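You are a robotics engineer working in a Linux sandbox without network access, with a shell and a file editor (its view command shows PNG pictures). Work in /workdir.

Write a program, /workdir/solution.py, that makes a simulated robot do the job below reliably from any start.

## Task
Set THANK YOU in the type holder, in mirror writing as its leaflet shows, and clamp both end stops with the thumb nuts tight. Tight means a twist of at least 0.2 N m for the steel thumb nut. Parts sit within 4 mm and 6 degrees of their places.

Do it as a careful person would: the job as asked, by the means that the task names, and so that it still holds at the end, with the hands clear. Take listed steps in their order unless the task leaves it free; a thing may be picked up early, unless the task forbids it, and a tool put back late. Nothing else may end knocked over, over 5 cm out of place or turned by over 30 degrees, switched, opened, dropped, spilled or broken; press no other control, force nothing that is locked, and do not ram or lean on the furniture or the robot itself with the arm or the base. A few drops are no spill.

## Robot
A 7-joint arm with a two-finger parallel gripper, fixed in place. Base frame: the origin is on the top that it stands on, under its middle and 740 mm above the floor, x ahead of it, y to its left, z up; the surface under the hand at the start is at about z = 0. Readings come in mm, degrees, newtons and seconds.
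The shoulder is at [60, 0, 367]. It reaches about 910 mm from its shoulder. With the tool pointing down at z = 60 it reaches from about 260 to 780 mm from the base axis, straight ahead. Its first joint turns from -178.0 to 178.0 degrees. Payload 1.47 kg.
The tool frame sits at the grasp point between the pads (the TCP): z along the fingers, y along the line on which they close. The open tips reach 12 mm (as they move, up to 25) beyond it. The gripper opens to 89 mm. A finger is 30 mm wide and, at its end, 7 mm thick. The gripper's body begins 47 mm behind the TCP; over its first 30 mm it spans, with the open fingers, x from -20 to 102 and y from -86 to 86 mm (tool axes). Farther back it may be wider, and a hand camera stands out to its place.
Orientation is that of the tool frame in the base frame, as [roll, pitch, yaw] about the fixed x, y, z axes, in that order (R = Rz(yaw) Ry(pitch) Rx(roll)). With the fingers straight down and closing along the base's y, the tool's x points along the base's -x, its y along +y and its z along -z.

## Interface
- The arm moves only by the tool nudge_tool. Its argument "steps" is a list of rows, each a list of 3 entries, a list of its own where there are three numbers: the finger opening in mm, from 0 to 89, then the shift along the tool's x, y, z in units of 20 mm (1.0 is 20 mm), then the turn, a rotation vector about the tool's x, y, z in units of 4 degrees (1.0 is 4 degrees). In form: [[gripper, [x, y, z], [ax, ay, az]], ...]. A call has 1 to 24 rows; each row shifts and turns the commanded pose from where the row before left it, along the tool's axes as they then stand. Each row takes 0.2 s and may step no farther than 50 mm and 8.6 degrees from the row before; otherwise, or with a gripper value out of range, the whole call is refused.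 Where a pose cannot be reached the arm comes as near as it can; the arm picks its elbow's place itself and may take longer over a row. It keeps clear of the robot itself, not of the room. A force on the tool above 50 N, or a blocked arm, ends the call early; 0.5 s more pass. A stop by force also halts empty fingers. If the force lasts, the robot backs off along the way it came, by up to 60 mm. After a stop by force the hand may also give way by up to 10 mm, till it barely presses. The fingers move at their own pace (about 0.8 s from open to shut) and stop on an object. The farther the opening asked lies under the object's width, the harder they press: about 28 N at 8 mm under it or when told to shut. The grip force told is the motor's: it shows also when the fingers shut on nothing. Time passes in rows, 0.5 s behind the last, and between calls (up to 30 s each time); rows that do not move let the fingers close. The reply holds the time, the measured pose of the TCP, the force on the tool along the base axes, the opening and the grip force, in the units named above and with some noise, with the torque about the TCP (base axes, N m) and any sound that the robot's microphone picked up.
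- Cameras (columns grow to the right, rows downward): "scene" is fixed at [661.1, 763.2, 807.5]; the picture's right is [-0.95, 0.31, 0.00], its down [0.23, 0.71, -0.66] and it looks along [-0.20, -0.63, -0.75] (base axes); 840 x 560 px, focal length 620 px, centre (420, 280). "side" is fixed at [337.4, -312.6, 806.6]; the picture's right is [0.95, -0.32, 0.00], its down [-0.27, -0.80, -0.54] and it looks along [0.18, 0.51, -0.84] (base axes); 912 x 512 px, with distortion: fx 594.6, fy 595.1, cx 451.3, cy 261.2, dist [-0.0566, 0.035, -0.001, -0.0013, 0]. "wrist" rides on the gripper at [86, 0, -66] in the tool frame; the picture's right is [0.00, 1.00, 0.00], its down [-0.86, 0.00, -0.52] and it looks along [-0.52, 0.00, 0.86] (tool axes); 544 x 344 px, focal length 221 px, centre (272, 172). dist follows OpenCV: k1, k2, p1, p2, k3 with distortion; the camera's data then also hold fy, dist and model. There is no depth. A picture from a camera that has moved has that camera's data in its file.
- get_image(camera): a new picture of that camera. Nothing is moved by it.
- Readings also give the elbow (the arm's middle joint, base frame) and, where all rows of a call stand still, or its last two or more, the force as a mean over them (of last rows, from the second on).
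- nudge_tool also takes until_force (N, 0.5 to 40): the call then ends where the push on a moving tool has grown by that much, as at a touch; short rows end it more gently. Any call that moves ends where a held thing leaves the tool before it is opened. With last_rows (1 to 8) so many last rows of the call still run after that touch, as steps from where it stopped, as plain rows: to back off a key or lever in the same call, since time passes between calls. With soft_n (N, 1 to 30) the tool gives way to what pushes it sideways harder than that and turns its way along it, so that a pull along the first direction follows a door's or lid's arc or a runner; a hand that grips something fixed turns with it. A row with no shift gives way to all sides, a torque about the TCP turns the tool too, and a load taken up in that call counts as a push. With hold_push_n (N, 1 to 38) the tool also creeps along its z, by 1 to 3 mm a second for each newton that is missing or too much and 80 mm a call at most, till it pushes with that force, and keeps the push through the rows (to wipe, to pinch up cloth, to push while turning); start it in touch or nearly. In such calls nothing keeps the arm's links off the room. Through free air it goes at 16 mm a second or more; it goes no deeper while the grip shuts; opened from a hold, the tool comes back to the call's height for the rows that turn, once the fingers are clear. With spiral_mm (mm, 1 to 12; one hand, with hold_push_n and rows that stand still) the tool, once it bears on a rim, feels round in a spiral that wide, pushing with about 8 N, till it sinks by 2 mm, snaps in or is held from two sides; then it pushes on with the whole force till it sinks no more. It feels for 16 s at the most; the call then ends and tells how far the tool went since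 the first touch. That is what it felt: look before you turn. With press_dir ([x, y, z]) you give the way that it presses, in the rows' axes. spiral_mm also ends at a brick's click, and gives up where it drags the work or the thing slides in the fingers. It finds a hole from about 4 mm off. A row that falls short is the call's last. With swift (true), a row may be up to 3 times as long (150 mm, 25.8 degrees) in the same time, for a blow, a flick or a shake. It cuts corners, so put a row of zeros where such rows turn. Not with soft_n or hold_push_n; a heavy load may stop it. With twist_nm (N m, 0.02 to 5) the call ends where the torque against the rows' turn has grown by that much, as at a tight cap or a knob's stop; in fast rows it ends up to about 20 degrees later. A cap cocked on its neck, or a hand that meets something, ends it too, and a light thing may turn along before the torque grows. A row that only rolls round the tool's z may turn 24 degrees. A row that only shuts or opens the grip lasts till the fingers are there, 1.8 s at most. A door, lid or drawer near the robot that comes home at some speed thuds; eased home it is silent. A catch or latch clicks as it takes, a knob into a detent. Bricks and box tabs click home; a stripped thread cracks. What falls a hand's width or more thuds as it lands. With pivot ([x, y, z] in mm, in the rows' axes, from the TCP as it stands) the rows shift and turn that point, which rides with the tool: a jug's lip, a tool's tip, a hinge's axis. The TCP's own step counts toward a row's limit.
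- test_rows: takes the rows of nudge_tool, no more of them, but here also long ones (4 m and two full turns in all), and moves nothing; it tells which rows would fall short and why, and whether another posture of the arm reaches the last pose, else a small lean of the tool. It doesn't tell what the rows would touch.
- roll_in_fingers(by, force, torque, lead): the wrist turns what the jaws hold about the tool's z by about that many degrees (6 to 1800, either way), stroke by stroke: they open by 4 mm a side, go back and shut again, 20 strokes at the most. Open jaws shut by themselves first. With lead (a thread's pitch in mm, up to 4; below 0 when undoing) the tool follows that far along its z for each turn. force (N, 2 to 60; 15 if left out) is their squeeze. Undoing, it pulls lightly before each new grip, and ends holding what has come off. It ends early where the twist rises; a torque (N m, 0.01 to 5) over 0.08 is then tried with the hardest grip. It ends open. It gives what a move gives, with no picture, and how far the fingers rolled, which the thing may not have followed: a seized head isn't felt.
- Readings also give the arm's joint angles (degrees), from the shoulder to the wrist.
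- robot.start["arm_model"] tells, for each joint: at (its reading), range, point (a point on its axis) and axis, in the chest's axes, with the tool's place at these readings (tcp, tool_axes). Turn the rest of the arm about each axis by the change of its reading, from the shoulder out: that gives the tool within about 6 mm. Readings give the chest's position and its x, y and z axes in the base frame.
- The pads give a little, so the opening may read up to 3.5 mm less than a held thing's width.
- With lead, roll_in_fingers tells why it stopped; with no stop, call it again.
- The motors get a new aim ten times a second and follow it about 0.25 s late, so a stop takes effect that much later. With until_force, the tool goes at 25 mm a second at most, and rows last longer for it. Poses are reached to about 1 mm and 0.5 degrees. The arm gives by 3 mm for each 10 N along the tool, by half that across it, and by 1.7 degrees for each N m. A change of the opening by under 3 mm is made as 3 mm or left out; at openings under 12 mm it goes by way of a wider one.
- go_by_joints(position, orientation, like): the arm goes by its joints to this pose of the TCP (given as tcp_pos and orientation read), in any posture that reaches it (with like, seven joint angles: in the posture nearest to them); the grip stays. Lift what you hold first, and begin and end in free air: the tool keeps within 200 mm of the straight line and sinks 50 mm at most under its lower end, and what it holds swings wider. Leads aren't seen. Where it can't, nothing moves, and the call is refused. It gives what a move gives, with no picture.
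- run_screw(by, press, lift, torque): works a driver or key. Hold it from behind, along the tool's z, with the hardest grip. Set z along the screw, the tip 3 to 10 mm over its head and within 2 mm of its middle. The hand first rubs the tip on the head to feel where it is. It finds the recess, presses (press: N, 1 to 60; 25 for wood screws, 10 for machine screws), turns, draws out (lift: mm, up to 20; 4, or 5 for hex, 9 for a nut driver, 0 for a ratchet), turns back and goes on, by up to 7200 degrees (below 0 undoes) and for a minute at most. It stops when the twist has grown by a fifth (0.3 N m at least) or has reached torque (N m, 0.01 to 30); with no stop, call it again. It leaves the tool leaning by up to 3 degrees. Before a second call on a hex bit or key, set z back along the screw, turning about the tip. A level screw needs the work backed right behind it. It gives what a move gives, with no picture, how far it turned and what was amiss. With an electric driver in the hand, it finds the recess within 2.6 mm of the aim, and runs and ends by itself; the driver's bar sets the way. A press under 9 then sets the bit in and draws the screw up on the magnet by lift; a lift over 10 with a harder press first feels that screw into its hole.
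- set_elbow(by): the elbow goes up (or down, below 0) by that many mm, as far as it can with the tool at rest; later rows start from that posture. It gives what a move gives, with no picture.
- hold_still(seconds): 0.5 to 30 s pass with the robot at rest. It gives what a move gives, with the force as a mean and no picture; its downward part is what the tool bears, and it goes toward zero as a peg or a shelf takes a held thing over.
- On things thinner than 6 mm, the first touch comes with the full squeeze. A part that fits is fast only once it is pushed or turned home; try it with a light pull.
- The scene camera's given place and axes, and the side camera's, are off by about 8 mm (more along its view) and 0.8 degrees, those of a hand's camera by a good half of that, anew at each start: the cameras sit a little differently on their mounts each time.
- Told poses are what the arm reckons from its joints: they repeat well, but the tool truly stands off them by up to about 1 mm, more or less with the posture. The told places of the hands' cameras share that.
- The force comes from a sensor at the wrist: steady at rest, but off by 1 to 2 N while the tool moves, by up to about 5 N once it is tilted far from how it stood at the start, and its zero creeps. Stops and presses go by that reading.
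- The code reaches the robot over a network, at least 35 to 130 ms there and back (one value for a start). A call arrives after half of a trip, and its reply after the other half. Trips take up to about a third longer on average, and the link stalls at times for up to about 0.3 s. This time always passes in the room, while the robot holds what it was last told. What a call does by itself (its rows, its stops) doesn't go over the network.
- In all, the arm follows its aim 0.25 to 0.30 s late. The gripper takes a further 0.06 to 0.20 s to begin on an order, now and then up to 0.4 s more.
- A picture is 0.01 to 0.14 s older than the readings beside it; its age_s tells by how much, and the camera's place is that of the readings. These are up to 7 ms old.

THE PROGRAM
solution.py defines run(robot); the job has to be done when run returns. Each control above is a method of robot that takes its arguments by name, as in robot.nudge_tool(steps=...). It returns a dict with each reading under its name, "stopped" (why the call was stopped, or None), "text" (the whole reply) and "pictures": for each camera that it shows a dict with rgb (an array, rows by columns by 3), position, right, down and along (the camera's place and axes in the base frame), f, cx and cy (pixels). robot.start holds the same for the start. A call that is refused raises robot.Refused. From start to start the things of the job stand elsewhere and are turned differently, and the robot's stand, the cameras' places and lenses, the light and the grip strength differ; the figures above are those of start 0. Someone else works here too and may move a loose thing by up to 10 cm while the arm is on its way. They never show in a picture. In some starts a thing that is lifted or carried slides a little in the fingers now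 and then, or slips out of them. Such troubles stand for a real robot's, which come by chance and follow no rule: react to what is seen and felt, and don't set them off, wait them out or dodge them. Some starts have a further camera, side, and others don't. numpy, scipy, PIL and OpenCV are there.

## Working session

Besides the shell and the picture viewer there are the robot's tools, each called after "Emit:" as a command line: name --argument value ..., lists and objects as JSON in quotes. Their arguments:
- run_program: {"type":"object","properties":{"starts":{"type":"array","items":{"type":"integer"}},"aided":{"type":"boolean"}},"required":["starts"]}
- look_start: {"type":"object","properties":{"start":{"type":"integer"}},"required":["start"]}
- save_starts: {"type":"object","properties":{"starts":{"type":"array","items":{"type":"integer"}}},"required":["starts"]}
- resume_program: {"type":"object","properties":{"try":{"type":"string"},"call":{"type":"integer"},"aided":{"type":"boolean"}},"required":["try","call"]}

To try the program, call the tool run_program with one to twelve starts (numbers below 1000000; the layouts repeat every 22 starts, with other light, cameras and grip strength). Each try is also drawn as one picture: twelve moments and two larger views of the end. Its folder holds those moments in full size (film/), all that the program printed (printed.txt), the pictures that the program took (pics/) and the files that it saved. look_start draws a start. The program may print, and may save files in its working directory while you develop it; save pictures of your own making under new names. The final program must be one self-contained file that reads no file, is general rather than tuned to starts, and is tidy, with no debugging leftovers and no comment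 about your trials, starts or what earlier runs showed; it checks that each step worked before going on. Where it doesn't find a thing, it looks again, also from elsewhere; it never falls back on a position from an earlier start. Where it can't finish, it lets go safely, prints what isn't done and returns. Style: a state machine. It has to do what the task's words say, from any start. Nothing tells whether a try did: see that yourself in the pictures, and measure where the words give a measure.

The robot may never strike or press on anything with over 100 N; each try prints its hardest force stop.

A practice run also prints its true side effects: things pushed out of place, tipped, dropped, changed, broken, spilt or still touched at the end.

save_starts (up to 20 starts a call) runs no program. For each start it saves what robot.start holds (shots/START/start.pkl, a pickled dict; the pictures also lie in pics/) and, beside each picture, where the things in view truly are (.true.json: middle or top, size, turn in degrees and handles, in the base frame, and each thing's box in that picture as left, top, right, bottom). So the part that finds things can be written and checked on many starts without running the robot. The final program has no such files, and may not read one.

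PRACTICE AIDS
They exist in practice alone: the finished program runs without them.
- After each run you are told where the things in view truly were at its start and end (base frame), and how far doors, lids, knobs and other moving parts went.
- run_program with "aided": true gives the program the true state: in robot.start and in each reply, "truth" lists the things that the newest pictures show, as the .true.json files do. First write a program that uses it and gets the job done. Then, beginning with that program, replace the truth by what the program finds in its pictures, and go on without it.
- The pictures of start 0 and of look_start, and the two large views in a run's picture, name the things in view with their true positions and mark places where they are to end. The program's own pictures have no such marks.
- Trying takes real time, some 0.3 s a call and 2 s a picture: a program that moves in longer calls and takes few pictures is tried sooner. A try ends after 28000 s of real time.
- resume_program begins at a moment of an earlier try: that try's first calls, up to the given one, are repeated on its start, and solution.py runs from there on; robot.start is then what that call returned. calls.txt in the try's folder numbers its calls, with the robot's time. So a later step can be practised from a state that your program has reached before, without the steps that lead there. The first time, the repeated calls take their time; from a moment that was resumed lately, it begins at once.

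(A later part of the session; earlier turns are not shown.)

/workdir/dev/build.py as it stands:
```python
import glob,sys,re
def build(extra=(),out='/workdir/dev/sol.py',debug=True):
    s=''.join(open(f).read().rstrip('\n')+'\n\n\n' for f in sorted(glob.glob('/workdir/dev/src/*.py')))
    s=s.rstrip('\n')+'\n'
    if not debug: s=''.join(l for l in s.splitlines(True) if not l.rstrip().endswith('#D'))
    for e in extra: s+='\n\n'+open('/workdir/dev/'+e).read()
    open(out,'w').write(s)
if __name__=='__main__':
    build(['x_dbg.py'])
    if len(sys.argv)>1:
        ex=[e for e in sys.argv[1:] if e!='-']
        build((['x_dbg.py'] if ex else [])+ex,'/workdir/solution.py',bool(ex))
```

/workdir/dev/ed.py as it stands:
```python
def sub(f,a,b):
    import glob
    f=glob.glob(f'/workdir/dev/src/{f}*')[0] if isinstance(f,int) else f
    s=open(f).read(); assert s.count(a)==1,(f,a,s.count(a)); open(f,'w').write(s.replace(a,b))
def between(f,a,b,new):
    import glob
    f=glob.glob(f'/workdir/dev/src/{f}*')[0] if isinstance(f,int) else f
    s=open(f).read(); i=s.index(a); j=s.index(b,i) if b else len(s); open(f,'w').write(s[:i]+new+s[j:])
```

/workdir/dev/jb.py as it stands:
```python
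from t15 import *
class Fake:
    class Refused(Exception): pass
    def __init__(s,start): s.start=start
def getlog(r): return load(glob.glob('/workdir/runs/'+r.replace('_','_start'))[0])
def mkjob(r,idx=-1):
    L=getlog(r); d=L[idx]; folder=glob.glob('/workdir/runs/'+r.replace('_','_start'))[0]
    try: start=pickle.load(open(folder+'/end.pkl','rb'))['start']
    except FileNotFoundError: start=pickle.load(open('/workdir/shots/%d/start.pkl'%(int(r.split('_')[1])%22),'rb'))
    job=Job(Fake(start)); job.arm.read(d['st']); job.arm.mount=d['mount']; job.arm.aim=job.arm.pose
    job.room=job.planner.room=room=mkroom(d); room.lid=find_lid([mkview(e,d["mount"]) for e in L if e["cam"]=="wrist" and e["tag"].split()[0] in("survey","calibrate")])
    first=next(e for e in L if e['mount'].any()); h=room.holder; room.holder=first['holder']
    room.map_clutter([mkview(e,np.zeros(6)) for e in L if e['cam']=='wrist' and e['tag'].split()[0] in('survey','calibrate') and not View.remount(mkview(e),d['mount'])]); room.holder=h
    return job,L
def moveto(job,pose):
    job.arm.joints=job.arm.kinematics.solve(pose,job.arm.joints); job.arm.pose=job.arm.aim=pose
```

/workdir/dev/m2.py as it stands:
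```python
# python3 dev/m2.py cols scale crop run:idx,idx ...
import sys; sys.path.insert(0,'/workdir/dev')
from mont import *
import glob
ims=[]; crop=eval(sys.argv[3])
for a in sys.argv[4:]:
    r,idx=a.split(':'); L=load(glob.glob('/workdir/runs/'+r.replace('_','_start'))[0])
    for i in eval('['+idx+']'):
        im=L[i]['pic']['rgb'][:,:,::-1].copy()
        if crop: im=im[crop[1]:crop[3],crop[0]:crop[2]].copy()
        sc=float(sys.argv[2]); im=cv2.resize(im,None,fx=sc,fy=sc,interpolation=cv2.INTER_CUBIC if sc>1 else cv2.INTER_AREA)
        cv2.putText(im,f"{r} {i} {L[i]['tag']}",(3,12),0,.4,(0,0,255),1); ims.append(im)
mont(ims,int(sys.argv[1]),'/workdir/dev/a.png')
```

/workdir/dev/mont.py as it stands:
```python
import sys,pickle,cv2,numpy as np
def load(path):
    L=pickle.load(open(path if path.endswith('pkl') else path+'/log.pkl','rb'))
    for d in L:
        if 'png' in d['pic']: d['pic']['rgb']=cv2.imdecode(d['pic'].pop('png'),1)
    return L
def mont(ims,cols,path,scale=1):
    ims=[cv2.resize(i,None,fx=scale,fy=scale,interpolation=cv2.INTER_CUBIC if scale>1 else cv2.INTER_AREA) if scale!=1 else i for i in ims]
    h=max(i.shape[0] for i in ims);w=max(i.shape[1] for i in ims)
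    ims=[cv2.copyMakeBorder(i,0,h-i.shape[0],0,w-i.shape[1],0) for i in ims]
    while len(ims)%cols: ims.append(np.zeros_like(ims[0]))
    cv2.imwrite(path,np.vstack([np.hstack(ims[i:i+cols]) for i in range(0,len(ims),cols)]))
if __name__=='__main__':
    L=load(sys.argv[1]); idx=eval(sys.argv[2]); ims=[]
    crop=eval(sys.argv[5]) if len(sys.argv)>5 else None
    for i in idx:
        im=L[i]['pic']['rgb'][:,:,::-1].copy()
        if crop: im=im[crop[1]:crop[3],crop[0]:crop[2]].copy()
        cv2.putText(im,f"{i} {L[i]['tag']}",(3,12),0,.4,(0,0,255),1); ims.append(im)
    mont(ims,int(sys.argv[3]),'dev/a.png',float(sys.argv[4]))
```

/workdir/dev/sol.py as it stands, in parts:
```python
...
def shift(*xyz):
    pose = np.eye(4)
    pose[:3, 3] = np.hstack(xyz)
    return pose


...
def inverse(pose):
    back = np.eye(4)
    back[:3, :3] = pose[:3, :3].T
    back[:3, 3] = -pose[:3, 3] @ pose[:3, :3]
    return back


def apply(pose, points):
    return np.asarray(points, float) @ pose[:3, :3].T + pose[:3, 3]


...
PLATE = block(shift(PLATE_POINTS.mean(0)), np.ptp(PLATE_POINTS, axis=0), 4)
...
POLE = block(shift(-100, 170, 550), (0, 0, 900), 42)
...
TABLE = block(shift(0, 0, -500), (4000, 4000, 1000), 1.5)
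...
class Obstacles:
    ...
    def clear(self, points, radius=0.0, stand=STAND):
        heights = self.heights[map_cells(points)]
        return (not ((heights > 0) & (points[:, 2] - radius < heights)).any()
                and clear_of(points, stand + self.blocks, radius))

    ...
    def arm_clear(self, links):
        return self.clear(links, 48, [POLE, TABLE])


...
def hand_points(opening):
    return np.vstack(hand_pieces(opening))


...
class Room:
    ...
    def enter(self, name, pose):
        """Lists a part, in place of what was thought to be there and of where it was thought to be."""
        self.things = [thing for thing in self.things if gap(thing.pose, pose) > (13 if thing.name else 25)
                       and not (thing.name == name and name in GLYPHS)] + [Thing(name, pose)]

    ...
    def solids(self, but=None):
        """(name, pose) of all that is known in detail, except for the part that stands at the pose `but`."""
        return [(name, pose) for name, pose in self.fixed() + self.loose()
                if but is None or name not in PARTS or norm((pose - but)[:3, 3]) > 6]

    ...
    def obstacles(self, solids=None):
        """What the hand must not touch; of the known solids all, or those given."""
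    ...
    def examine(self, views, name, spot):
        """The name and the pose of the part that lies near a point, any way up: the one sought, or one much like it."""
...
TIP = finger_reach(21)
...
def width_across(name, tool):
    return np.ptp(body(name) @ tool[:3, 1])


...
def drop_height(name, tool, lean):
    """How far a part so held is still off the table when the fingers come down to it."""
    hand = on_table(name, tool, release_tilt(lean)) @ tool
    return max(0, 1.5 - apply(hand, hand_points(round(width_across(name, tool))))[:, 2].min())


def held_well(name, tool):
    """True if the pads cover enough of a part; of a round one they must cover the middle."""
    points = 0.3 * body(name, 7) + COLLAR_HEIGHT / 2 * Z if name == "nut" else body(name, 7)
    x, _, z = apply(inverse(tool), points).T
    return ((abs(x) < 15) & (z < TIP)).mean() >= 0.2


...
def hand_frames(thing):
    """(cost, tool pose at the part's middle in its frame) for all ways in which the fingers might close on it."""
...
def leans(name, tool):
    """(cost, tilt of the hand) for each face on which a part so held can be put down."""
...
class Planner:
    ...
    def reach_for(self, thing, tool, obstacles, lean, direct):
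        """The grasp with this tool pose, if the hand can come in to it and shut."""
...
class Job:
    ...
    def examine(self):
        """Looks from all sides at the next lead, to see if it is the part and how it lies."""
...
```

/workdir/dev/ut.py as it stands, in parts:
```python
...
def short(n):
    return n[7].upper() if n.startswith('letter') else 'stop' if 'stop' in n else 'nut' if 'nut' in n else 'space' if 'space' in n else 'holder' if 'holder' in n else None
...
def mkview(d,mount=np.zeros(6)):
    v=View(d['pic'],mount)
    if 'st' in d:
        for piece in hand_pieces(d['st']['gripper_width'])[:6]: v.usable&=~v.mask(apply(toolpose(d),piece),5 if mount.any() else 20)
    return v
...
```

```bash
cd /workdir/dev; python3 - <<'E'
from ed import *
sub(30,'self.clear(links, 48, [POLE, TABLE])','self.clear(links, 48, [PLATE, POLE, TABLE])')
E
cp -r src src_bak_047; python3 build.py x_tap.py x_drop.py; cat src/10_geometry.py src/40_view.py
```

```text
"""Sets THANK YOU in the type holder and clamps the end stops. Units: mm, degrees, N."""
import collections
import contextlib
import functools
import itertools

import cv2
import numpy as np
from scipy.ndimage import gaussian_filter1d
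from scipy.optimize import least_squares
from scipy.spatial.transform import Rotation

# ---------------------------------------------------------------- poses

X, Y, Z = np.eye(3)
norm = np.linalg.norm


def shift(*xyz):
    pose = np.eye(4)
    pose[:3, 3] = np.hstack(xyz)
    return pose


def turn(axis, degrees):
    x, y, z = axis
    cross = np.array([[0, -z, y], [z, 0, -x], [-y, x, 0]])
    angle = np.radians(degrees)
    pose = np.eye(4)
    pose[:3, :3] += np.sin(angle) * cross + (1 - np.cos(angle)) * cross @ cross
    return pose


def flat(x, y, yaw=0.0, z=0.0):
    return shift(x, y, z) @ turn(Z, yaw)


def backed_off(pose, by):
    return pose @ shift(0, 0, -by)


def lifted(pose, by):
    return shift(0, 0, by) @ pose


def inverse(pose):
    back = np.eye(4)
    back[:3, :3] = pose[:3, :3].T
    back[:3, 3] = -pose[:3, 3] @ pose[:3, :3]
    return back


def apply(pose, points):
    return np.asarray(points, float) @ pose[:3, :3].T + pose[:3, 3]


def yaw_of(pose):
    return np.degrees(np.arctan2(pose[1, 0], pose[0, 0]))


def wrap(degrees, period=360):
    return (degrees + period / 2) % period - period / 2


def gap(a, b):
    """Level distance between two poses."""
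    return norm(a[:2, 3] - b[:2, 3])


def turn_between(a, b):
    """Rotation vector from pose a to pose b, in degrees about a's axes."""
    return Rotation.from_matrix(a[:3, :3].T @ b[:3, :3]).as_rotvec(degrees=True)


def hand_down(heading, tilt=0.0):
    """Fingers down, camera side towards `heading`, fingers swung to that side by `tilt`."""
    return turn(Z, heading) @ turn(X, 180) @ turn(Y, tilt)


def grid(xs, ys, zs):
    return np.array(list(itertools.product(xs, ys, zs)), float)


@functools.lru_cache(maxsize=None)
def circles(radius, *heights):
    return np.vstack([apply(turn(Z, angle), grid((radius,), (0,), heights)) for angle in range(0, 360, 15)])


# ---------------------------------------------------------------- pictures

TABLE_COLOUR = np.array([115.0, 140.0, 122.0])


def balanced(rgb):
    """The picture with its colours scaled so that the green table always looks the same."""
    rgb = rgb.astype(np.float32)
    pixels = cv2.blur(rgb, (5, 5))[::3, ::3].reshape(-1, 3)
    red, green, blue = pixels.T
    table = pixels[(red < 0.91 * green) & (blue < green) & (blue > 0.7 * green) & (green > 50)]
    if len(table) < 100:
        return rgb
    colour = np.median(table / table[:, 1:2], axis=0) * np.median(table[:, 1])
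    return rgb * (TABLE_COLOUR / colour).astype(np.float32)


class View:
    """A picture, its camera, and what kind of surface each pixel shows."""

    def __init__(self, picture, mount=np.zeros(6), hand=None, opening=None):
        self.hand, self.opening = hand, opening
        left, _, right = np.linalg.svd(np.array([picture["right"], picture["down"], picture["along"]]).T)
        self.told = shift(picture["position"])
        self.told[:3, :3] = left @ right
        self.focal, self.middle = picture["f"], np.array([picture["cx"], picture["cy"]]) - 0.5
        self.remount(mount)
        self.rgb = balanced(picture["rgb"])
        red, green, blue = cv2.GaussianBlur(self.rgb, (0, 0), 1.0).transpose(2, 0, 1)
        self.brass = (blue < 0.68 * red - 4) & (red > 0.85 * green)
        darkest = np.clip(0.7 * cv2.medianBlur(green.clip(0, 255).astype(np.uint8), 61), 26, 48)
        self.table = (red < 0.9 * green) & (blue < 0.97 * green) & (blue > 0.7 * green) & (green > darkest)
        self.black = (green < 62) & ~self.brass & ~self.table
        self.dark = (green < 90) & ~self.brass & ~self.table
        self.grey = ~(self.brass | self.table | self.black) & (red > 0.93 * green)
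        self.usable = np.ones(red.shape, bool)

    def remount(self, mount):
        """Corrects the told camera pose by a shift and a rotation vector in its own axes."""
        correction = shift(mount[:3])
        correction[:3, :3] = Rotation.from_rotvec(mount[3:], degrees=True).as_matrix()
        self.pose = self.told @ correction
        self.place = self.pose[:3, 3]

    def project(self, points):
        local = (np.asarray(points, float) - self.place) @ self.pose[:3, :3]
        return local[..., :2] / np.maximum(local[..., 2:], 1) * self.focal + self.middle

    def point_at(self, pixel, height):
        ray = self.pose[:3, :3] @ np.r_[(np.asarray(pixel) - self.middle) / self.focal, 1]
        return self.place + ray * (height - self.place[2]) / min(ray[2], -0.01)

    def sample(self, layer, points):
        """A layer's values at world points; 0 outside the picture and behind the hand."""
        column, row = np.moveaxis(np.rint(self.project(points)).astype(int), -1, 0)
        inside = (column >= 0) & (column < layer.shape[1]) & (row >= 0) & (row < layer.shape[0])
        row, column = row * inside, column * inside
        return layer[row, column] * (inside & self.usable[row, column])

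    def mask(self, points, grow=0):
        """The pixels within the outline of a convex cloud of points."""
        image = np.zeros(self.usable.shape, np.uint8)
        ahead = points[(points - self.place) @ self.pose[:3, 2] > 1]
        if len(ahead):
            hull = cv2.convexHull(np.rint(self.project(ahead)).clip(-9000, 9000).astype(np.int32))
            cv2.fillConvexPoly(image, hull, 1)
            if grow:
                cv2.polylines(image, [hull], True, int(grow > 0), 2 * abs(grow))
        return image > 0

    def covered(self, solids, grow):
        """The pixels that show any of these (name, pose)."""
        pixels = np.zeros_like(self.usable)
        for name, pose in solids:
            pixels |= self.mask(apply(pose, body(name, 3 if name in PARTS else 6)), grow)
        return pixels


def best_poses(score, guesses, count, steps):
    """Refines the best few (x, y, yaw) guesses; gives the best pose and its score."""
    scores = np.concatenate([score(chunk) for chunk in np.array_split(guesses, len(guesses) // 4000 + 1)])
    found = guesses[np.argsort(-scores)[:count]]
    around = grid(*[(0, -1, 1)] * 3)
    for scale in (1, 1, 0.5, 0.5, 0.5, 0.25, 0.25, 0.25, 0.12, 0.12):
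        tries = found[:, None] + around * steps * scale
        scores = score(tries.reshape(-1, 3)).reshape(len(found), -1)
        found = tries[np.arange(len(found)), scores.argmax(1)]
    return flat(*found[scores.max(1).argmax()]), scores.max()


def placed(guesses, points):
    """Model points in the world, for each (x, y, yaw) guess."""
    x, y, yaw = guesses.T[:, :, None]
    cos, sin = np.cos(np.radians(yaw)), np.sin(np.radians(yaw))
    a, b, c = points.T
    return np.stack(np.broadcast_arrays(x + cos * a - sin * b, y + sin * a + cos * b, c), -1)


def shape_score(views, kind, inside, outside):
    """Scores guesses of a thing: `inside` points on this kind of surface and `outside` points on bare table."""
    def score(guesses):
        inner, outer = placed(guesses, inside), placed(guesses, outside)
        filled = sum(v.sample(getattr(v, kind), inner).mean(1) - v.sample(v.table, inner).mean(1) for v in views)
        bare = sum(v.sample(v.table, outer).mean(1) for v in views)
        seen = sum(v.sample(v.usable, outer).mean(1) for v in views)
        return np.maximum(filled, 0) * bare ** 2 / np.maximum(seen, 1) ** 3
    return score


# The leaflet's frame lies in the middle of its lower edge, with x towards its back.
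LEAFLET_SIZE = (297, 420)
LEAFLET_FACE = turn(Y, -63)


def find_leaflet(views, near=None):
    length, width = LEAFLET_SIZE
    sides = np.array([-1, 1]) * width / 2
    inside = apply(LEAFLET_FACE, grid((6, 20, 70, 150, length - 15), np.linspace(*sides * 0.96, 7), (0,)))
    outside = np.vstack([grid((-6, -20, -45), np.linspace(*sides * 1.15, 9), (0,)),
                         grid((3, 12), np.r_[sides * 1.08, sides * 1.2], (0,))])
    if near is None:
        guesses = grid(np.arange(-300, 900, 25), np.arange(-800, 800, 25), np.arange(-180, 180, 8))
        away = guesses[:, :2] - SHOULDER
        facing = abs(wrap(guesses[:, 2] - np.degrees(np.arctan2(away[:, 1], away[:, 0])))) < 80
        guesses = guesses[facing & (norm(away, axis=1) > 280) & (norm(away, axis=1) < 850)]
    else:
        guesses = np.r_[near[:2, 3], yaw_of(near)] + grid((-20, 0, 20), (-20, 0, 20), (-3, 0, 3))
    return best_poses(shape_score(views, "grey", inside, outside), guesses, 30, (12, 12, 4))
```

Emit:
run_program --starts '[104,109,101,102,103,107]' --aided true

```text
start 104: the program ran to its end; ended at 1103 s after 709 calls; force stops 0; side effects: none; picture: runs/048_start104/film.png
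truly, at the start (base frame, mm): type holder middle [142.0, 453.0, 19.0], turned -77.0 degrees; letter t type middle [121.0, 632.0, 12.0], turned -17.0 degrees; letter h type middle [247.0, 358.0, 12.0], turned -75.0 degrees; letter a type middle [418.0, 472.0, 12.0], turned -178.0 degrees; letter n type middle [179.0, 201.0, 12.0], turned 135.0 degrees; letter k type middle [272.0, 712.0, 12.0], turned 74.0 degrees; brass space middle [471.0, 91.0, 10.0], turned 44.0 degrees; letter y type middle [382.0, 699.0, 12.0], turned -31.0 degrees; letter o type middle [329.0, 250.0, 12.0], turned -117.0 degrees; letter u type middle [377.0, 475.0, 12.0], turned 118.0 degrees; black end stop middle [330.0, 399.0, 8.0], turned 158.0 degrees; black end stop middle [399.0, 247.0, 8.0], turned 11.0 degrees; steel thumb nut middle [365.0, 598.0, 7.0], turned 175.0 degrees; steel thumb nut middle [315.0, 148.0, 7.0], turned -30.0 degrees; letter e type middle [270.0, 615.0, 12.0], turned -87.0 degrees
truly, at the end (base frame, mm): type holder middle [142.0, 453.0, 19.0], turned -77.0 degrees; letter t type middle [126.0, 520.0, 32.0], turned 103.0 degrees; letter h type middle [130.0, 504.0, 32.0], turned 103.0 degrees; letter a type middle [134.0, 487.0, 32.0], turned 103.0 degrees; letter n type middle [138.0, 470.0, 32.0], turned 103.0 degrees; letter k type middle [142.0, 453.0, 32.0], turned 103.0 degrees; brass space middle [556.0, 166.0, 10.0], turned -140.0 degrees; letter y type middle [382.0, 699.0, 12.0], turned -31.0 degrees; letter o type middle [329.0, 250.0, 12.0], turned -117.0 degrees; letter u type middle [377.0, 475.0, 12.0], turned 118.0 degrees; black end stop middle [330.0, 399.0, 8.0], turned 158.0 degrees; black end stop middle [399.0, 247.0, 8.0], turned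 11.0 degrees; steel thumb nut middle [365.0, 598.0, 7.0], turned 175.0 degrees; steel thumb nut middle [315.0, 148.0, 7.0], turned -30.0 degrees; pick-off comb middle [401.0, -305.0, 23.0], turned -90.0 degrees; steel metering roller middle [331.0, -305.0, 27.0], turned 180.0 degrees
Not done: space, Y, O, U, stop, stop, nut, nut; the space was not found.
pace was not found; 5 space was not found; 5 space was not found; 5 space was not found; 5 space was not found; 5 space was not found; 5 space was not found; 5 space was not found; 5 space was not found; 5 space was not found; 5 space was not found; 5 space was not found; GIVE UP space was not found

start 109: the program ran to its end; ended at 1722 s after 1112 calls; force stops 0; side effects: none; picture: runs/048_start109/film.png
truly, at the start (base frame, mm): type holder middle [117.0, 264.0, 19.0], turned -169.0 degrees; letter t type middle [419.0, 578.0, 12.0], turned -4.0 degrees; letter h type middle [362.0, 224.0, 12.0], turned -87.0 degrees; letter a type middle [216.0, 622.0, 12.0], turned 120.0 degrees; letter n type middle [444.0, -56.0, 12.0], turned -75.0 degrees; letter k type middle [360.0, 610.0, 12.0], turned -124.0 degrees; brass space middle [291.0, 65.0, 10.0], turned -180.0 degrees; letter y type middle [163.0, 423.0, 12.0], turned -8.0 degrees; letter o type middle [487.0, 105.0, 12.0], turned 119.0 degrees; letter u type middle [270.0, 368.0, 12.0], turned 146.0 degrees; black end stop middle [288.0, 495.0, 8.0], turned -141.0 degrees; black end stop middle [390.0, 289.0, 8.0], turned -169.0 degrees; steel thumb nut middle [227.0, 499.0, 7.0], turned 161.0 degrees; steel thumb nut middle [325.0, 164.0, 7.0], turned 108.0 degrees; letter e type middle [270.0, 565.0, 12.0], turned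 -87.0 degrees
truly, at the end (base frame, mm): type holder middle [119.0, 301.0, 19.0], turned -173.0 degrees; letter t type middle [186.0, 309.0, 32.0], turned 6.0 degrees; letter h type middle [170.0, 307.0, 32.0], turned 6.0 degrees; letter a type middle [153.0, 305.0, 32.0], turned 6.0 degrees; letter n type middle [136.0, 303.0, 32.0], turned 6.0 degrees; letter k type middle [119.0, 301.0, 32.0], turned 6.0 degrees; brass space middle [103.0, 299.0, 30.0], turned -174.0 degrees; letter y type middle [88.0, 298.0, 32.0], turned 6.0 degrees; letter o type middle [70.0, 296.0, 32.0], turned 6.0 degrees; letter u type middle [52.0, 294.0, 32.0], turned 6.0 degrees; black end stop middle [221.0, 313.0, 19.0], turned 6.0 degrees; black end stop middle [17.0, 290.0, 19.0], turned -174.0 degrees; steel thumb nut middle [233.0, 314.0, 33.0], turned 58.0 degrees; steel thumb nut middle [5.0, 288.0, 33.0], turned -174.0 degrees; letter e type middle [270.0, 565.0, 12.0], turned -87.0 degrees; letter v type middle [200.0, 40.0, 12.0], turned -90.0 degrees
THANK YOU is set and both end stops are clamped.
92.70]; 7 O slipped out of fingers; DROP U 1 [278.80 362.00 115.70]; 8 U slipped out of fingers; DROP stop 0.95 [381.90 286.20 113.50]; 10 stop slipped out of fingers; DROP nut 0.93 [236.60 327.60 86.00]; 11 nut slipped out of fingers; DROP nut 1 [326.50 164.80 115.40]; 12 nut slipped out of fingers

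start 101: the program ran to its end; ended at 1463 s after 896 calls; force stops 0; side effects: none; picture: runs/048_start101/film.png
truly, at the start (base frame, mm): type holder middle [176.0, 327.0, 19.0], turned -169.0 degrees; letter t type middle [313.0, 595.0, 12.0], turned 11.0 degrees; letter h type middle [339.0, 240.0, 12.0], turned -94.0 degrees; letter a type middle [410.0, 501.0, 12.0], turned -53.0 degrees; letter n type middle [311.0, -15.0, 12.0], turned -28.0 degrees; letter k type middle [222.0, 481.0, 12.0], turned -18.0 degrees; brass space middle [380.0, 182.0, 10.0], turned 128.0 degrees; letter y type middle [430.0, 597.0, 12.0], turned 45.0 degrees; letter o type middle [259.0, 17.0, 12.0], turned 168.0 degrees; letter u type middle [207.0, 656.0, 12.0], turned 119.0 degrees; black end stop middle [148.0, 471.0, 8.0], turned 23.0 degrees; black end stop middle [271.0, 172.0, 8.0], turned -21.0 degrees; steel thumb nut middle [285.0, 707.0, 7.0], turned -165.0 degrees; steel thumb nut middle [412.0, 133.0, 7.0], turned 58.0 degrees; letter e type middle [270.0, 565.0, 12.0], turned -87.0 degrees
truly, at the end (base frame, mm): type holder middle [176.0, 327.0, 19.0], turned -169.0 degrees; letter t type middle [244.0, 340.0, 32.0], turned 11.0 degrees; letter h type middle [228.0, 337.0, 32.0], turned 11.0 degrees; letter a type middle [209.0, 333.0, 32.0], turned 11.0 degrees; letter n type middle [191.0, 330.0, 32.0], turned -169.0 degrees; letter k type middle [174.0, 326.0, 32.0], turned 11.0 degrees; brass space middle [159.0, 324.0, 30.0], turned 11.0 degrees; letter y type middle [144.0, 320.0, 32.0], turned 11.0 degrees; letter o type middle [343.0, -3.0, 11.0], turned -99.0 degrees; letter u type middle [207.0, 656.0, 12.0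], turned 119.0 degrees; black end stop middle [148.0, 471.0, 8.0], turned 23.0 degrees; black end stop middle [271.0, 172.0, 8.0], turned -21.0 degrees; steel thumb nut middle [285.0, 707.0, 7.0], turned -165.0 degrees; steel thumb nut middle [412.0, 133.0, 7.0], turned 58.0 degrees; brass glue roller middle [201.0, -363.0, 38.0], turned 180.0 degrees; rubber feed roller middle [271.0, -355.0, 28.0], turned 180.0 degrees
Not done: O, U, stop, stop, nut, nut; the O was not found.
not found; 7 O was not found; 7 O was not found; 7 O was not found; 7 O was not found; 7 O was not found; 7 O was not found; 7 O was not found; 7 O was not found; 7 O was not found; 7 O was not found; 7 O was not found; 7 O was not found; 7 O was not found; 7 O was not found; GIVE UP O was not found

start 102: the program ran to its end; ended at 2152 s after 1361 calls; force stops 0; side effects: none; picture: runs/048_start102/film.png
truly, at the start (base frame, mm): type holder middle [189.0, 282.0, 19.0], turned 148.0 degrees; letter t type middle [276.0, 453.0, 12.0], turned -115.0 degrees; letter h type middle [198.0, 134.0, 12.0], turned 123.0 degrees; letter a type middle [96.0, 516.0, 12.0], turned -98.0 degrees; letter n type middle [362.0, 176.0, 12.0], turned 121.0 degrees; letter k type middle [189.0, 532.0, 12.0], turned -69.0 degrees; brass space middle [462.0, -39.0, 10.0], turned -50.0 degrees; letter y type middle [372.0, 399.0, 12.0], turned -22.0 degrees; letter o type middle [281.0, 13.0, 12.0], turned 111.0 degrees; letter u type middle [207.0, 668.0, 12.0], turned -150.0 degrees; black end stop middle [339.0, 583.0, 8.0], turned 50.0 degrees; black end stop middle [266.0, 121.0, 8.0], turned -102.0 degrees; steel thumb nut middle [192.0, 622.0, 7.0], turned -151.0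 degrees; steel thumb nut middle [337.0, -65.0, 7.0], turned -90.0 degrees; type leaflet middle [556.0, 309.0, 133.0], turned -89.0 degrees; letter e type middle [270.0, 515.0, 12.0], turned -87.0 degrees
truly, at the end (base frame, mm): type holder middle [189.0, 281.0, 19.0], turned 148.0 degrees; letter t type middle [131.0, 318.0, 32.0], turned 148.0 degrees; letter h type middle [145.0, 310.0, 32.0], turned 148.0 degrees; letter a type middle [159.0, 300.0, 32.0], turned 148.0 degrees; letter n type middle [174.0, 291.0, 32.0], turned -32.0 degrees; letter k type middle [188.0, 282.0, 32.0], turned 148.0 degrees; brass space middle [201.0, 273.0, 30.0], turned 148.0 degrees; letter y type middle [215.0, 265.0, 32.0], turned 148.0 degrees; letter o type middle [231.0, 254.0, 32.0], turned -32.0 degrees; letter u type middle [246.0, 245.0, 32.0], turned 148.0 degrees; black end stop middle [276.0, 227.0, 19.0], turned -32.0 degrees; black end stop middle [102.0, 337.0, 19.0], turned 148.0 degrees; steel thumb nut middle [286.0, 220.0, 33.0], turned 94.0 degrees; steel thumb nut middle [92.0, 343.0, 33.0], turned 98.0 degrees; letter v type middle [200.0, -10.0, 12.0], turned -90.0 degrees; letter e type middle [270.0, 515.0, 12.0], turned -87.0 degrees
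THANK YOU is set and both end stops are clamped.
.50 119.10]; 9 stop slipped out of fingers; DROP nut 1 [92.80 342.70 85.80]; 11 nut slipped out of fingers; 11 nut has moved; 11 nut has moved; 11 nut has moved; 11 nut has moved; 11 nut has moved; DROP nut 0.60 [302.90 395.90 87.20]; 12 nut slipped out of fingers; 12 nut has moved; 12 nut has moved

start 103: the program ran to its end; ended at 762 s after 495 calls; force stops 0; side effects: none; picture: runs/048_start103/film.png
truly, at the start (base frame, mm): type holder middle [306.0, 88.0, 19.0], turned -60.0 degrees; letter t type middle [519.0, 109.0, 12.0], turned -89.0 degrees; letter h type middle [363.0, -241.0, 12.0], turned -145.0 degrees; letter a type middle [472.0, 208.0, 12.0], turned -116.0 degrees; letter n type middle [204.0, -155.0, 12.0], turned 149.0 degrees; letter k type middle [456.0, 75.0, 12.0], turned -123.0 degrees; brass space middle [101.0, -231.0, 10.0], turned 81.0 degrees; letter y type middle [492.0, 149.0, 12.0], turned -101.0 degrees; letter o type middle [161.0, -52.0, 12.0], turned -8.0 degrees; letter u type middle [734.0, 191.0, 12.0], turned -177.0 degrees; black end stop middle [343.0, 299.0, 8.0], turned -180.0 degrees; black end stop middle [254.0, -193.0, 8.0], turned 9.0 degrees; steel thumb nut middle [505.0, 41.0, 7.0], turned -90.0 degrees; steel thumb nut middle [521.0, -24.0, 7.0], turned -161.0 degrees; type leaflet middle [662.0, -139.0, 133.0], turned -137.0 degrees; letter r type middle [177.0, -205.0, 12.0], turned -135.0 degrees
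truly, at the end (base frame, mm): type holder middle [306.0, 88.0, 19.0], turned -60.0 degrees; letter t type middle [272.0, 149.0, 32.0], turned 118.0 degrees; letter h type middle [280.0, 134.0, 32.0], turned 120.0 degrees; letter a type middle [289.0, 119.0, 32.0], turned 120.0 degrees; letter n type middle [297.0, 103.0, 32.0], turned 120.0 degrees; letter k type middle [306.0, 89.0, 32.0], turned 120.0 degrees; brass space middle [319.0, 68.0, 33.0], turned 141.0 degrees; letter y type middle [492.0, 149.0, 12.0], turned -101.0 degrees; letter o type middle [161.0, -52.0, 12.0], turned -8.0 degrees; letter u type middle [734.0, 191.0, 12.0], turned -177.0 degrees; black end stop middle [343.0, 299.0, 8.0], turned -180.0 degrees; black end stop middle [254.0, -193.0, 8.0], turned 9.0 degrees; steel thumb nut middle [505.0, 41.0, 7.0], turned -90.0 degrees; steel thumb nut middle [521.0, -24.0, 7.0], turned -161.0 degrees; letter v type middle [170.0, -113.0, 12.0], turned -135.0 degrees; letter r type middle [177.0, -205.0, 12.0], turned -135.0 degrees
Not done: space, Y, O, U, stop, stop, nut, nut; the space cannot be reached.
 space cannot be reached; 5 space cannot be reached; 5 space cannot be reached; 5 space cannot be reached; 5 space cannot be reached; 5 space cannot be reached; 5 space cannot be reached; 5 space cannot be reached; 5 space cannot be reached; 5 space cannot be reached; GIVE UP space cannot be reached

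start 107: the program ran to its end; ended at 1252 s after 806 calls; force stops 0; side effects: none; picture: runs/048_start107/film.png
truly, at the start (base frame, mm): type holder middle [417.0, 78.0, 19.0], turned -135.0 degrees; letter t type middle [540.0, 33.0, 12.0], turned -114.0 degrees; letter h type middle [159.0, -47.0, 12.0], turned 36.0 degrees; letter a type middle [767.0, 268.0, 12.0], turned 110.0 degrees; letter n type middle [242.0, -236.0, 12.0], turned 179.0 degrees; letter k type middle [690.0, 175.0, 12.0], turned 73.0 degrees; brass space middle [315.0, -58.0, 10.0], turned 134.0 degrees; letter y type middle [598.0, 219.0, 12.0], turned 38.0 degrees; letter o type middle [262.0, -16.0, 12.0], turned 170.0 degrees; letter u type middle [486.0, 301.0, 12.0], turned 63.0 degrees; black end stop middle [466.0, 2.0, 8.0], turned -175.0 degrees; black end stop middle [349.0, -127.0, 8.0], turned -171.0 degrees; steel thumb nut middle [337.0, 158.0, 7.0], turned 133.0 degrees; steel thumb nut middle [288.0, -173.0, 7.0], turned -133.0 degrees
truly, at the end (base frame, mm): type holder middle [417.0, 78.0, 19.0], turned -135.0 degrees; letter t type middle [465.0, 126.0, 32.0], turned 45.0 degrees; letter h type middle [454.0, 115.0, 32.0], turned 45.0 degrees; letter a type middle [441.0, 102.0, 32.0], turned 45.0 degrees; letter n type middle [429.0, 90.0, 32.0], turned -135.0 degrees; letter k type middle [417.0, 78.0, 32.0], turned 45.0 degrees; brass space middle [406.0, 67.0, 30.0], turned -135.0 degrees; letter y type middle [395.0, 56.0, 32.0], turned 45.0 degrees; letter o type middle [382.0, 43.0, 32.0], turned -135.0 degrees; letter u type middle [370.0, 31.0, 32.0], turned 45.0 degrees; black end stop middle [490.0, 150.0, 19.0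], turned 45.0 degrees; black end stop middle [344.0, 5.0, 19.0], turned -135.0 degrees; steel thumb nut middle [498.0, 159.0, 33.0], turned -126.0 degrees; steel thumb nut middle [336.0, -3.0, 33.0], turned 131.0 degrees; letter v type middle [205.0, -78.0, 12.0], turned -135.0 degrees; letter e type middle [626.0, 244.0, 12.0], turned -132.0 degrees
THANK YOU is set and both end stops are clamped.
212.10 97.30]; 6 Y slipped out of fingers; DROP U 0.72 [418.80 82.70 120.00]; 8 U slipped out of fingers; DROP stop 0.57 [457.90 0.10 98.50]; 9 stop slipped out of fingers; DROP nut 1 [498.40 159.90 86.20]; 11 nut slipped out of fingers; DROP nut 1 [337.10 -4.30 85.80]; 12 nut slipped out of fingers
```

```bash
cd /workdir; grep -E "^!|things" runs/048_start101/dbg.txt | cut -c1-200 | awk '!s[$0]++' | tail -32; n=$(grep -n "DROP O" runs/048_start101/dbg.txt | head -1 | cut -d: -f1); sed -n "$n,+60p" runs/048_start101/dbg.txt | cut -c1-160
```

```text
  things stop[148, 471] stop[271, 172] V[200, 39] nut[412, 134] E[270, 565] nut[285, 707] U[207, 656] R[270, -20] space[344, -5] None[13, 147] None[73, 152] None[61, 84] None[107, 0] None[64, -5]
  things stop[148, 471] stop[271, 172] V[200, 39] nut[412, 134] E[270, 565] nut[285, 707] U[207, 656] R[270, -20] space[344, -5] None[13, 147] None[61, 84] None[64, -5]
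! examined O <406.2 -325.3 20.6|-109.0> [-0.74 0.27 -0.62] 0.76 3
! examined O <417.7 -298.3 11.5|64.5> [-0.00 0.00 1.00] 0.94 3
  things stop[148, 471] stop[271, 172] V[200, 39] nut[412, 134] E[270, 565] nut[285, 707] U[207, 656] R[270, -20] space[344, -5] None[13, 147] None[64, -5] None[28, -115] None[75, 153] None[107, 2]
! examined O <403.9 -296.3 11.5|-176.7> [0.00 -0.00 1.00] 0.88 3
! examined O <367.8 -276.3 10.5|70.0> [0.00 1.00 -0.00] 0.90 3
! examined O <414.7 -228.9 53.1|173.5> [0.64 0.50 0.58] 0.83 3
  things stop[148, 471] stop[271, 172] V[200, 39] nut[412, 134] E[270, 565] nut[285, 707] U[207, 656] R[270, -20] space[344, -5] None[64, -5] None[107, 2]
! examined O <184.6 -277.9 9.0|-6.6> [-1.00 0.00 0.00] 0.86 3
! examined O <220.0 -238.1 58.0|165.1> [0.08 0.02 1.00] 0.86 3
  things stop[148, 471] stop[271, 172] V[200, 39] nut[412, 134] E[270, 565] nut[285, 707] U[207, 656] R[270, -20] space[344, -5] None[64, -5] None[41, 144]
! examined O <405.0 -304.7 11.5|-89.6> [0.00 -0.00 1.00] 0.80 3
! examined O <405.9 -289.7 25.8|9.3> [-0.24 0.31 0.92] 0.73 3
! examined O <422.8 -283.2 51.8|77.4> [0.96 -0.08 -0.25] 0.80 3
! examined O <409.4 -238.6 10.5|-96.2> [0.00 -1.00 -0.00] 0.98 3
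  things stop[148, 471] stop[271, 172] V[200, 39] nut[412, 134] E[270, 565] nut[285, 707] U[207, 656] R[270, -20] space[344, -5] None[64, -5] None[41, 144] None[107, 10]
! examined O <188.9 -277.8 16.8|-99.6> [-0.48 0.81 -0.33] 0.72 3
! examined O <239.2 -243.1 65.6|-74.8> [0.26 -0.71 0.65] 0.68 3
  things stop[148, 471] stop[271, 172] V[200, 39] nut[412, 134] E[270, 565] nut[285, 707] U[207, 656] R[270, -20] space[344, -5] None[64, -5]
! examined O <213.6 -286.7 10.5|-114.4> [-0.00 -1.00 0.00] 0.83 3
! examined O <257.5 -242.2 47.6|11.0> [0.97 -0.02 0.22] 0.85 3
! examined O <400.3 -285.3 29.2|8.5> [-0.66 0.55 -0.50] 0.78 3
! examined O <411.9 -296.8 11.5|178.6> [0.00 -0.00 1.00] 0.93 3
  things stop[148, 471] stop[271, 172] V[200, 39] nut[412, 134] E[270, 565] nut[285, 707] U[207, 656] R[270, -20] space[344, -5] None[64, -5] None[72, 144] None[107, 9]
! examined O <405.9 -312.0 9.0|51.4> [1.00 0.00 -0.00] 0.71 3
! examined O <373.3 -282.7 33.0|-88.6> [-0.51 -0.86 0.02] 0.70 3
! examined O <414.1 -273.3 53.6|171.8> [0.59 -0.66 -0.46] 0.70 3
! examined O <384.4 -235.5 11.5|105.3> [0.00 -0.00 1.00] 0.98 3
  things stop[148, 471] stop[271, 172] V[200, 39] nut[412, 134] E[270, 565] nut[285, 707] U[207, 656] R[270, -20] space[344, -5] None[64, -5] None[107, 9]
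! examined O <218.9 -234.5 58.3|-113.6> [-0.80 -0.58 -0.15] 0.79 3
! GIVE UP the O was not found
! DROP O 1 [354.90 18.30 114.80]
lost O <373.2 17.2 124.2|-71.4>
! 7 the O slipped out of the fingers
search O <372.7 17.3 154.9|-71.4>
  pic 115 call 471
  pic 116 call 473
  stray [402.14 0.51 12.00] 1.86
examine O <370.4 24.5 200.1|-151.6>
  pic 117 call 475
  pic 118 call 477
  pic 119 call 479
  stray [362.14 -10.69 25.00] 1.47
  stray [369.34 39.71 50.00] 0.59
! examined O <347.2 -3.3 10.5|-98.5> [0.00 1.00 0.00] 0.49 3
! rather R <344.9 -2.8 11.5|-97.9> 0.40
examine O <402.6 -11.2 91.0|88.4>
! 7 the O was not found
inspect O <402.6 -11.2 91.0|88.4>
  look at <401.2 0.4 10.0|0.0> 1
  pic 120 call 481
inspect O <372.8 -16.5 106.0|29.9>
  look at <268.4 -19.5 10.0|0.0> 1
  pic 121 call 483
inspect O <286.0 -48.9 106.0|119.8>
    read R <269.8 -20.0 11.5|-89.7> 0.30 0.62
    read K <343.6 -2.5 11.5|81.0> 0.40 0.40
  look at <345.9 -3.0 10.0|0.0> 1
  pic 122 call 485
inspect O <362.5 -32.5 105.2|120.1>
    read space <344.1 -5.1 9.5|80.2> 0.34 0.46
  things stop[148, 471] stop[271, 172] V[200, 39] nut[412, 134] E[270, 565] nut[285, 707] U[207, 656] None[44, -111] R[270, -20] space[344, -5]
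choose O <362.5 -32.5 105.2|120.1>
search O <362.5 -32.5 105.2|120.1>
  pic 123 call 487
  pic 124 call 489
  pic 125 call 491
  pic 126 call 493
  pic 127 call 495
  pic 128 call 497
  pic 129 call 499
  stray [412.64 -292.99 50.00] 0.77
examine O <58.2 420.1 330.1|0.2>
  pic 130 call 503
  pic 131 call 505
  pic 132 call 507
  stray [403.84 -328.19 25.00] 1.86
  stray [403.84 -275.39 7.00] 0.69
! examined O <405.2 -321.1 17.7|16.4> [0.98 -0.17 -0.04] 0.67 3
! examined O <406.5 -298.6 9.0|-167.2> [-1.00 -0.00 0.00] 0.87 3
examine O <413.3 -281.2 128.5|-94.8>
! 7 the O was not found
inspect O <413.3 -281.2 128.5|-94.8>
  look at <108.2 9.8 10.0|0.0> 1
inspect O <413.3 -281.2 128.5|-94.8>
  look at <108.2 9.8 10.0|0.0> 2
inspect O <413.3 -281.2 128.5|-94.8>
  look at <108.2 9.8 10.0|0.0> 3
inspect O <413.3 -281.2 128.5|-94.8>
  things stop[148, 471] stop[271, 172] V[200, 39] nut[412, 134] E[270, 565] nut[285, 707] U[207, 656] None[44, -111] R[270, -20] space[344, -5] None[108, 10]
choose O <413.3 -281.2 128.5|-94.8>
search O <413.3 -281.2 128.5|-94.8>
```

```bash
cd /workdir; grep -E "^!" runs/048_start104/dbg.txt | cut -c1-200 | grep -A14 -m1 "! 4\|! 5\|space" | head -40; cd dev; python3 - <<'E'
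from jb import *
for r,nm,a in (('048_104','space',0),('048_101','O',110)):
    L=getlog(r); last=None
    for i,d in enumerate(L):
        if i<a: continue
        t=[(t['centre'],t['tilt']) for t in d['truth'] if short(t['name'])==nm]
        if t and t!=last: print(r,i,d['tag'],t); last=t
E
```

```text
! 4 the K lies awkwardly
! examined K <249.9 551.1 11.5|74.5> [0.00 -0.00 1.00] 0.24 3
! DROP K 0.31 [246.10 543.50 90.60]
! 4 the K slipped out of the fingers
! examined K <302.1 599.1 9.0|8.5> [-1.00 0.00 0.00] 0.21 3
! 4 the K lies awkwardly
! examined K <298.5 526.8 11.5|-35.2> [-0.00 -0.00 1.00] 0.24 3
! DROP space 1 [476.60 97.30 115.10]
! 5 the space slipped out of the fingers
! 5 the space was not found
! 5 the space was not found
! 5 the space was not found
! 5 the space was not found
! examined space <406.6 -239.2 16.2|-147.7> [-0.98 -0.17 0.10] 0.58 3
! examined space <448.1 -190.8 73.8|46.6> [0.43 0.81 0.40] 0.63 3
048_104 0 survey None [([471.0, 91.0, 10.0], 0)]
048_104 104 search space [([556.0, 166.0, 10.0], 90)]
048_101 110 examine O [([352.0, 25.0, 12.0], 0)]
048_101 115 search O [([400.0, -1.0, 11.0], 90)]
048_101 117 examine O [([343.0, -3.0, 11.0], 90)]
```

```bash
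cd /workdir; grep -E "^!" runs/048_start103/dbg.txt | cut -c1-200 | tail -62 | head -30; grep -E "^!|measured" runs/048_start102/dbg.txt | cut -c1-200 | tail -42
```

```text
! DROP T 0.72 [344.20 149.90 94.50]
! 0 the T slipped out of the fingers
! examined T <383.8 117.4 10.5|-40.8> [-0.00 1.00 -0.00] 0.19 3
! 0 the T lies awkwardly
! examined T <574.5 124.8 11.5|-10.3> [0.00 -0.00 1.00] 0.30 3
! DROP H 1 [285.00 125.10 93.60]
! 1 the H slipped out of the fingers
! examined H <387.2 150.6 8.0|-114.5> [1.00 -0.00 -0.00] 0.23 3
! 1 the H lies awkwardly
! examined H <451.8 324.2 11.5|-17.4> [-0.00 -0.00 1.00] 0.29 3
! DROP K 0.11 [443.00 82.20 82.90]
! 4 the K slipped out of the fingers
! examined K <543.5 54.6 9.0|-88.2> [-1.00 -0.00 0.00] 0.26 3
! 4 the K lies awkwardly
! examined K <573.2 74.9 11.5|-5.6> [-0.00 0.00 1.00] 0.34 3
! DROP space 1.00 [319.60 66.30 93.50]
! 5 the space slipped out of the fingers
! examined space <318.9 67.7 32.9|140.5> [-0.02 -0.48 0.88] 0.55 3
! 5 the space cannot be reached
! examined space <318.8 67.6 32.8|140.3> [0.01 -0.47 0.88] 0.56 3
! 5 the space cannot be reached
! examined space <319.1 67.6 33.1|-39.7> [0.02 0.48 0.88] 0.56 3
! 5 the space cannot be reached
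! examined space <318.5 67.6 32.9|140.6> [-0.02 -0.47 0.88] 0.54 3
! 5 the space cannot be reached
! examined space <318.7 67.4 32.9|141.0> [0.00 -0.46 0.89] 0.49 3
! 5 the space cannot be reached
! examined space <318.9 67.4 33.1|141.2> [0.01 -0.46 0.89] 0.50 3
! 5 the space cannot be reached
! examined space <319.0 67.6 33.0|-39.4> [0.01 0.48 0.88] 0.57 3
! examined nut <-25.3 474.9 13.0|0.0> [-1.00 0.00 0.00] 0.60 3
  measured 0.61 <0.0 -0.6 0.3|0.0> False 42.00 0.00
! 11 the nut lies awkwardly
! examined nut <-24.3 475.0 13.0|0.0> [-1.00 -0.00 0.00] 0.61 3
  measured 0.57 <0.0 -0.5 0.0|0.0> False 42.00 -0.00
! 11 the nut lies awkwardly
! examined nut <-28.2 473.6 13.0|0.0> [-1.00 0.00 0.00] 0.57 3
  measured 0.50 <0.0 1.3 3.4|0.0> False 42.00 55.00
! 11 the nut has moved
  measured 0.50 <0.0 -0.2 -0.2|0.0> False 42.00 55.00
! 11 the nut lies awkwardly
! examined nut <1.1 524.9 6.5|118.7> [-0.00 0.00 -1.00] 0.30 3
  measured 0.19 <-0.1 0.0 0.0|0.0> False 42.00 -35.00
! 11 the nut lies awkwardly
! examined nut <52.1 524.0 13.0|0.0> [-1.00 -0.00 -0.00] 0.56 3
  measured 0.51 <0.0 1.7 3.7|0.0> False 42.00 55.00
! 11 the nut has moved
  measured 0.53 <0.0 -0.1 -0.4|0.0> False 42.00 55.00
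! 11 the nut lies awkwardly
! examined nut <50.7 550.6 6.5|0.0> [0.00 0.00 1.00] 0.36 3
  measured 0.41 <-0.6 0.6 0.0|0.0> True 42.00 0
  measured 0.35 <-0.7 0.1 0.0|0.0> True 42.00 0
! DROP nut 0.60 [302.90 395.90 87.20]
! 12 the nut slipped out of the fingers
! examined nut <330.5 415.9 6.5|103.5> [0.00 0.00 -1.00] 0.39 3
  measured 0.16 <-0.3 0.1 0.0|-0.0> False 41.11 -35.00
! 12 the nut lies awkwardly
! examined nut <355.0 400.8 13.0|0.0> [-1.00 -0.00 0.00] 0.54 3
  measured 0.66 <0.0 0.4 3.2|0.0> False 42.00 55.00
! 12 the nut has moved
  measured 0.60 <0.0 -0.3 -1.1|0.0> False 42.00 55.00
! 12 the nut lies awkwardly
! examined nut <348.7 401.2 6.5|-4.6> [0.00 -0.00 -1.00] 0.40 3
  measured 0.23 <-0.2 0.2 0.0|0.0> False 42.00 -35.00
! 12 the nut lies awkwardly
! examined nut <323.3 397.4 13.0|0.0> [-1.00 0.00 -0.00] 0.55 3
  measured 0.62 <0.0 0.2 3.1|-0.0> False 42.00 55.00
! 12 the nut has moved
  measured 0.53 <0.0 0.5 -0.4|-0.0> False 42.00 55.00
! 12 the nut lies awkwardly
! examined nut <324.0 425.3 6.5|140.0> [-0.00 0.00 1.00] 0.21 3
  measured 0.31 <-0.3 -0.5 0.0|-0.0> True 42.00 0
```

```bash
cd /workdir/dev; cat > t53.py <<'E'
from jb import *
L=getlog('048_103'); idx=[i for i,d in enumerate(L) if d['tag']=='search space' and any(n=='space' and p[2,3]>25 for n,p in d['things'])]
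print(idx[:3], [ (i,d['tag']) for i,d in enumerate(L) if 'space' in d['tag']][:12])
ex=[i for i,d in enumerate(L) if d['tag']=='examine space'][:3]
job,L=mkjob('048_103',ex[0]); views=[mkview(L[i],L[i]['mount']) for i in ex]
name,pose=job.room.examine(views,'space',np.array([319,67.6,33]))
print(name,(inverse(job.room.holder)@pose).round(2)); pickle.dump(pose,open('p103.pkl','wb'))
job.room.enter(name,pose); th=job.room.things[-1]
fr=list(hand_frames(th)); print(len(fr)); 
obst=job.room.obstacles(job.room.solids(but=pose))
import collections
c=collections.Counter()
for cost,frame in fr:
    ls=list(leans(name,frame))
    if not ls: c['nolean']+=1; continue
    for aside in (0,4,-4,9,-9):
        for depth in (8,5.5,3.5,1.5,-0.5,-2.5):
            tool=frame@shift(aside,0,depth-TIP)
            if not held_well(name,tool): c['notheld']+=1; break
            w=width_across(name,tool)
            if obst.clear(apply(pose@tool,hand_points(round(w)))):
                c['clear']+=1; print(round(cost),aside,depth,round(w),[round(drop_height(name,tool,l),1) for _,l in ls], job.planner.reach_for(th,tool,obst,0,False) is not None); break
        else: c['deep']+=1
print(c)
E
python3 t53.py; python3 m2.py 3 2 None 048_103:$(python3 -c "
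from jb import *
L=getlog('048_103'); print(','.join([str(i) for i,d in enumerate(L) if d['tag']=='examine space'][:3]))")
```

```text
[] [(76, 'approach space'), (77, 'take space'), (78, 'search space'), (79, 'search space'), (80, 'examine space'), (81, 'examine space'), (82, 'examine space'), (83, 'search space'), (84, 'search space'), (85, 'examine space'), (86, 'examine space'), (87, 'examine space')]
space [[  0.93  -0.32  -0.16 -24.82]
 [  0.36   0.82   0.45  -1.06]
 [ -0.01  -0.48   0.88  32.97]
 [  0.     0.     0.     1.  ]]
180
Counter({'deep': 880, 'nolean': 4})
```

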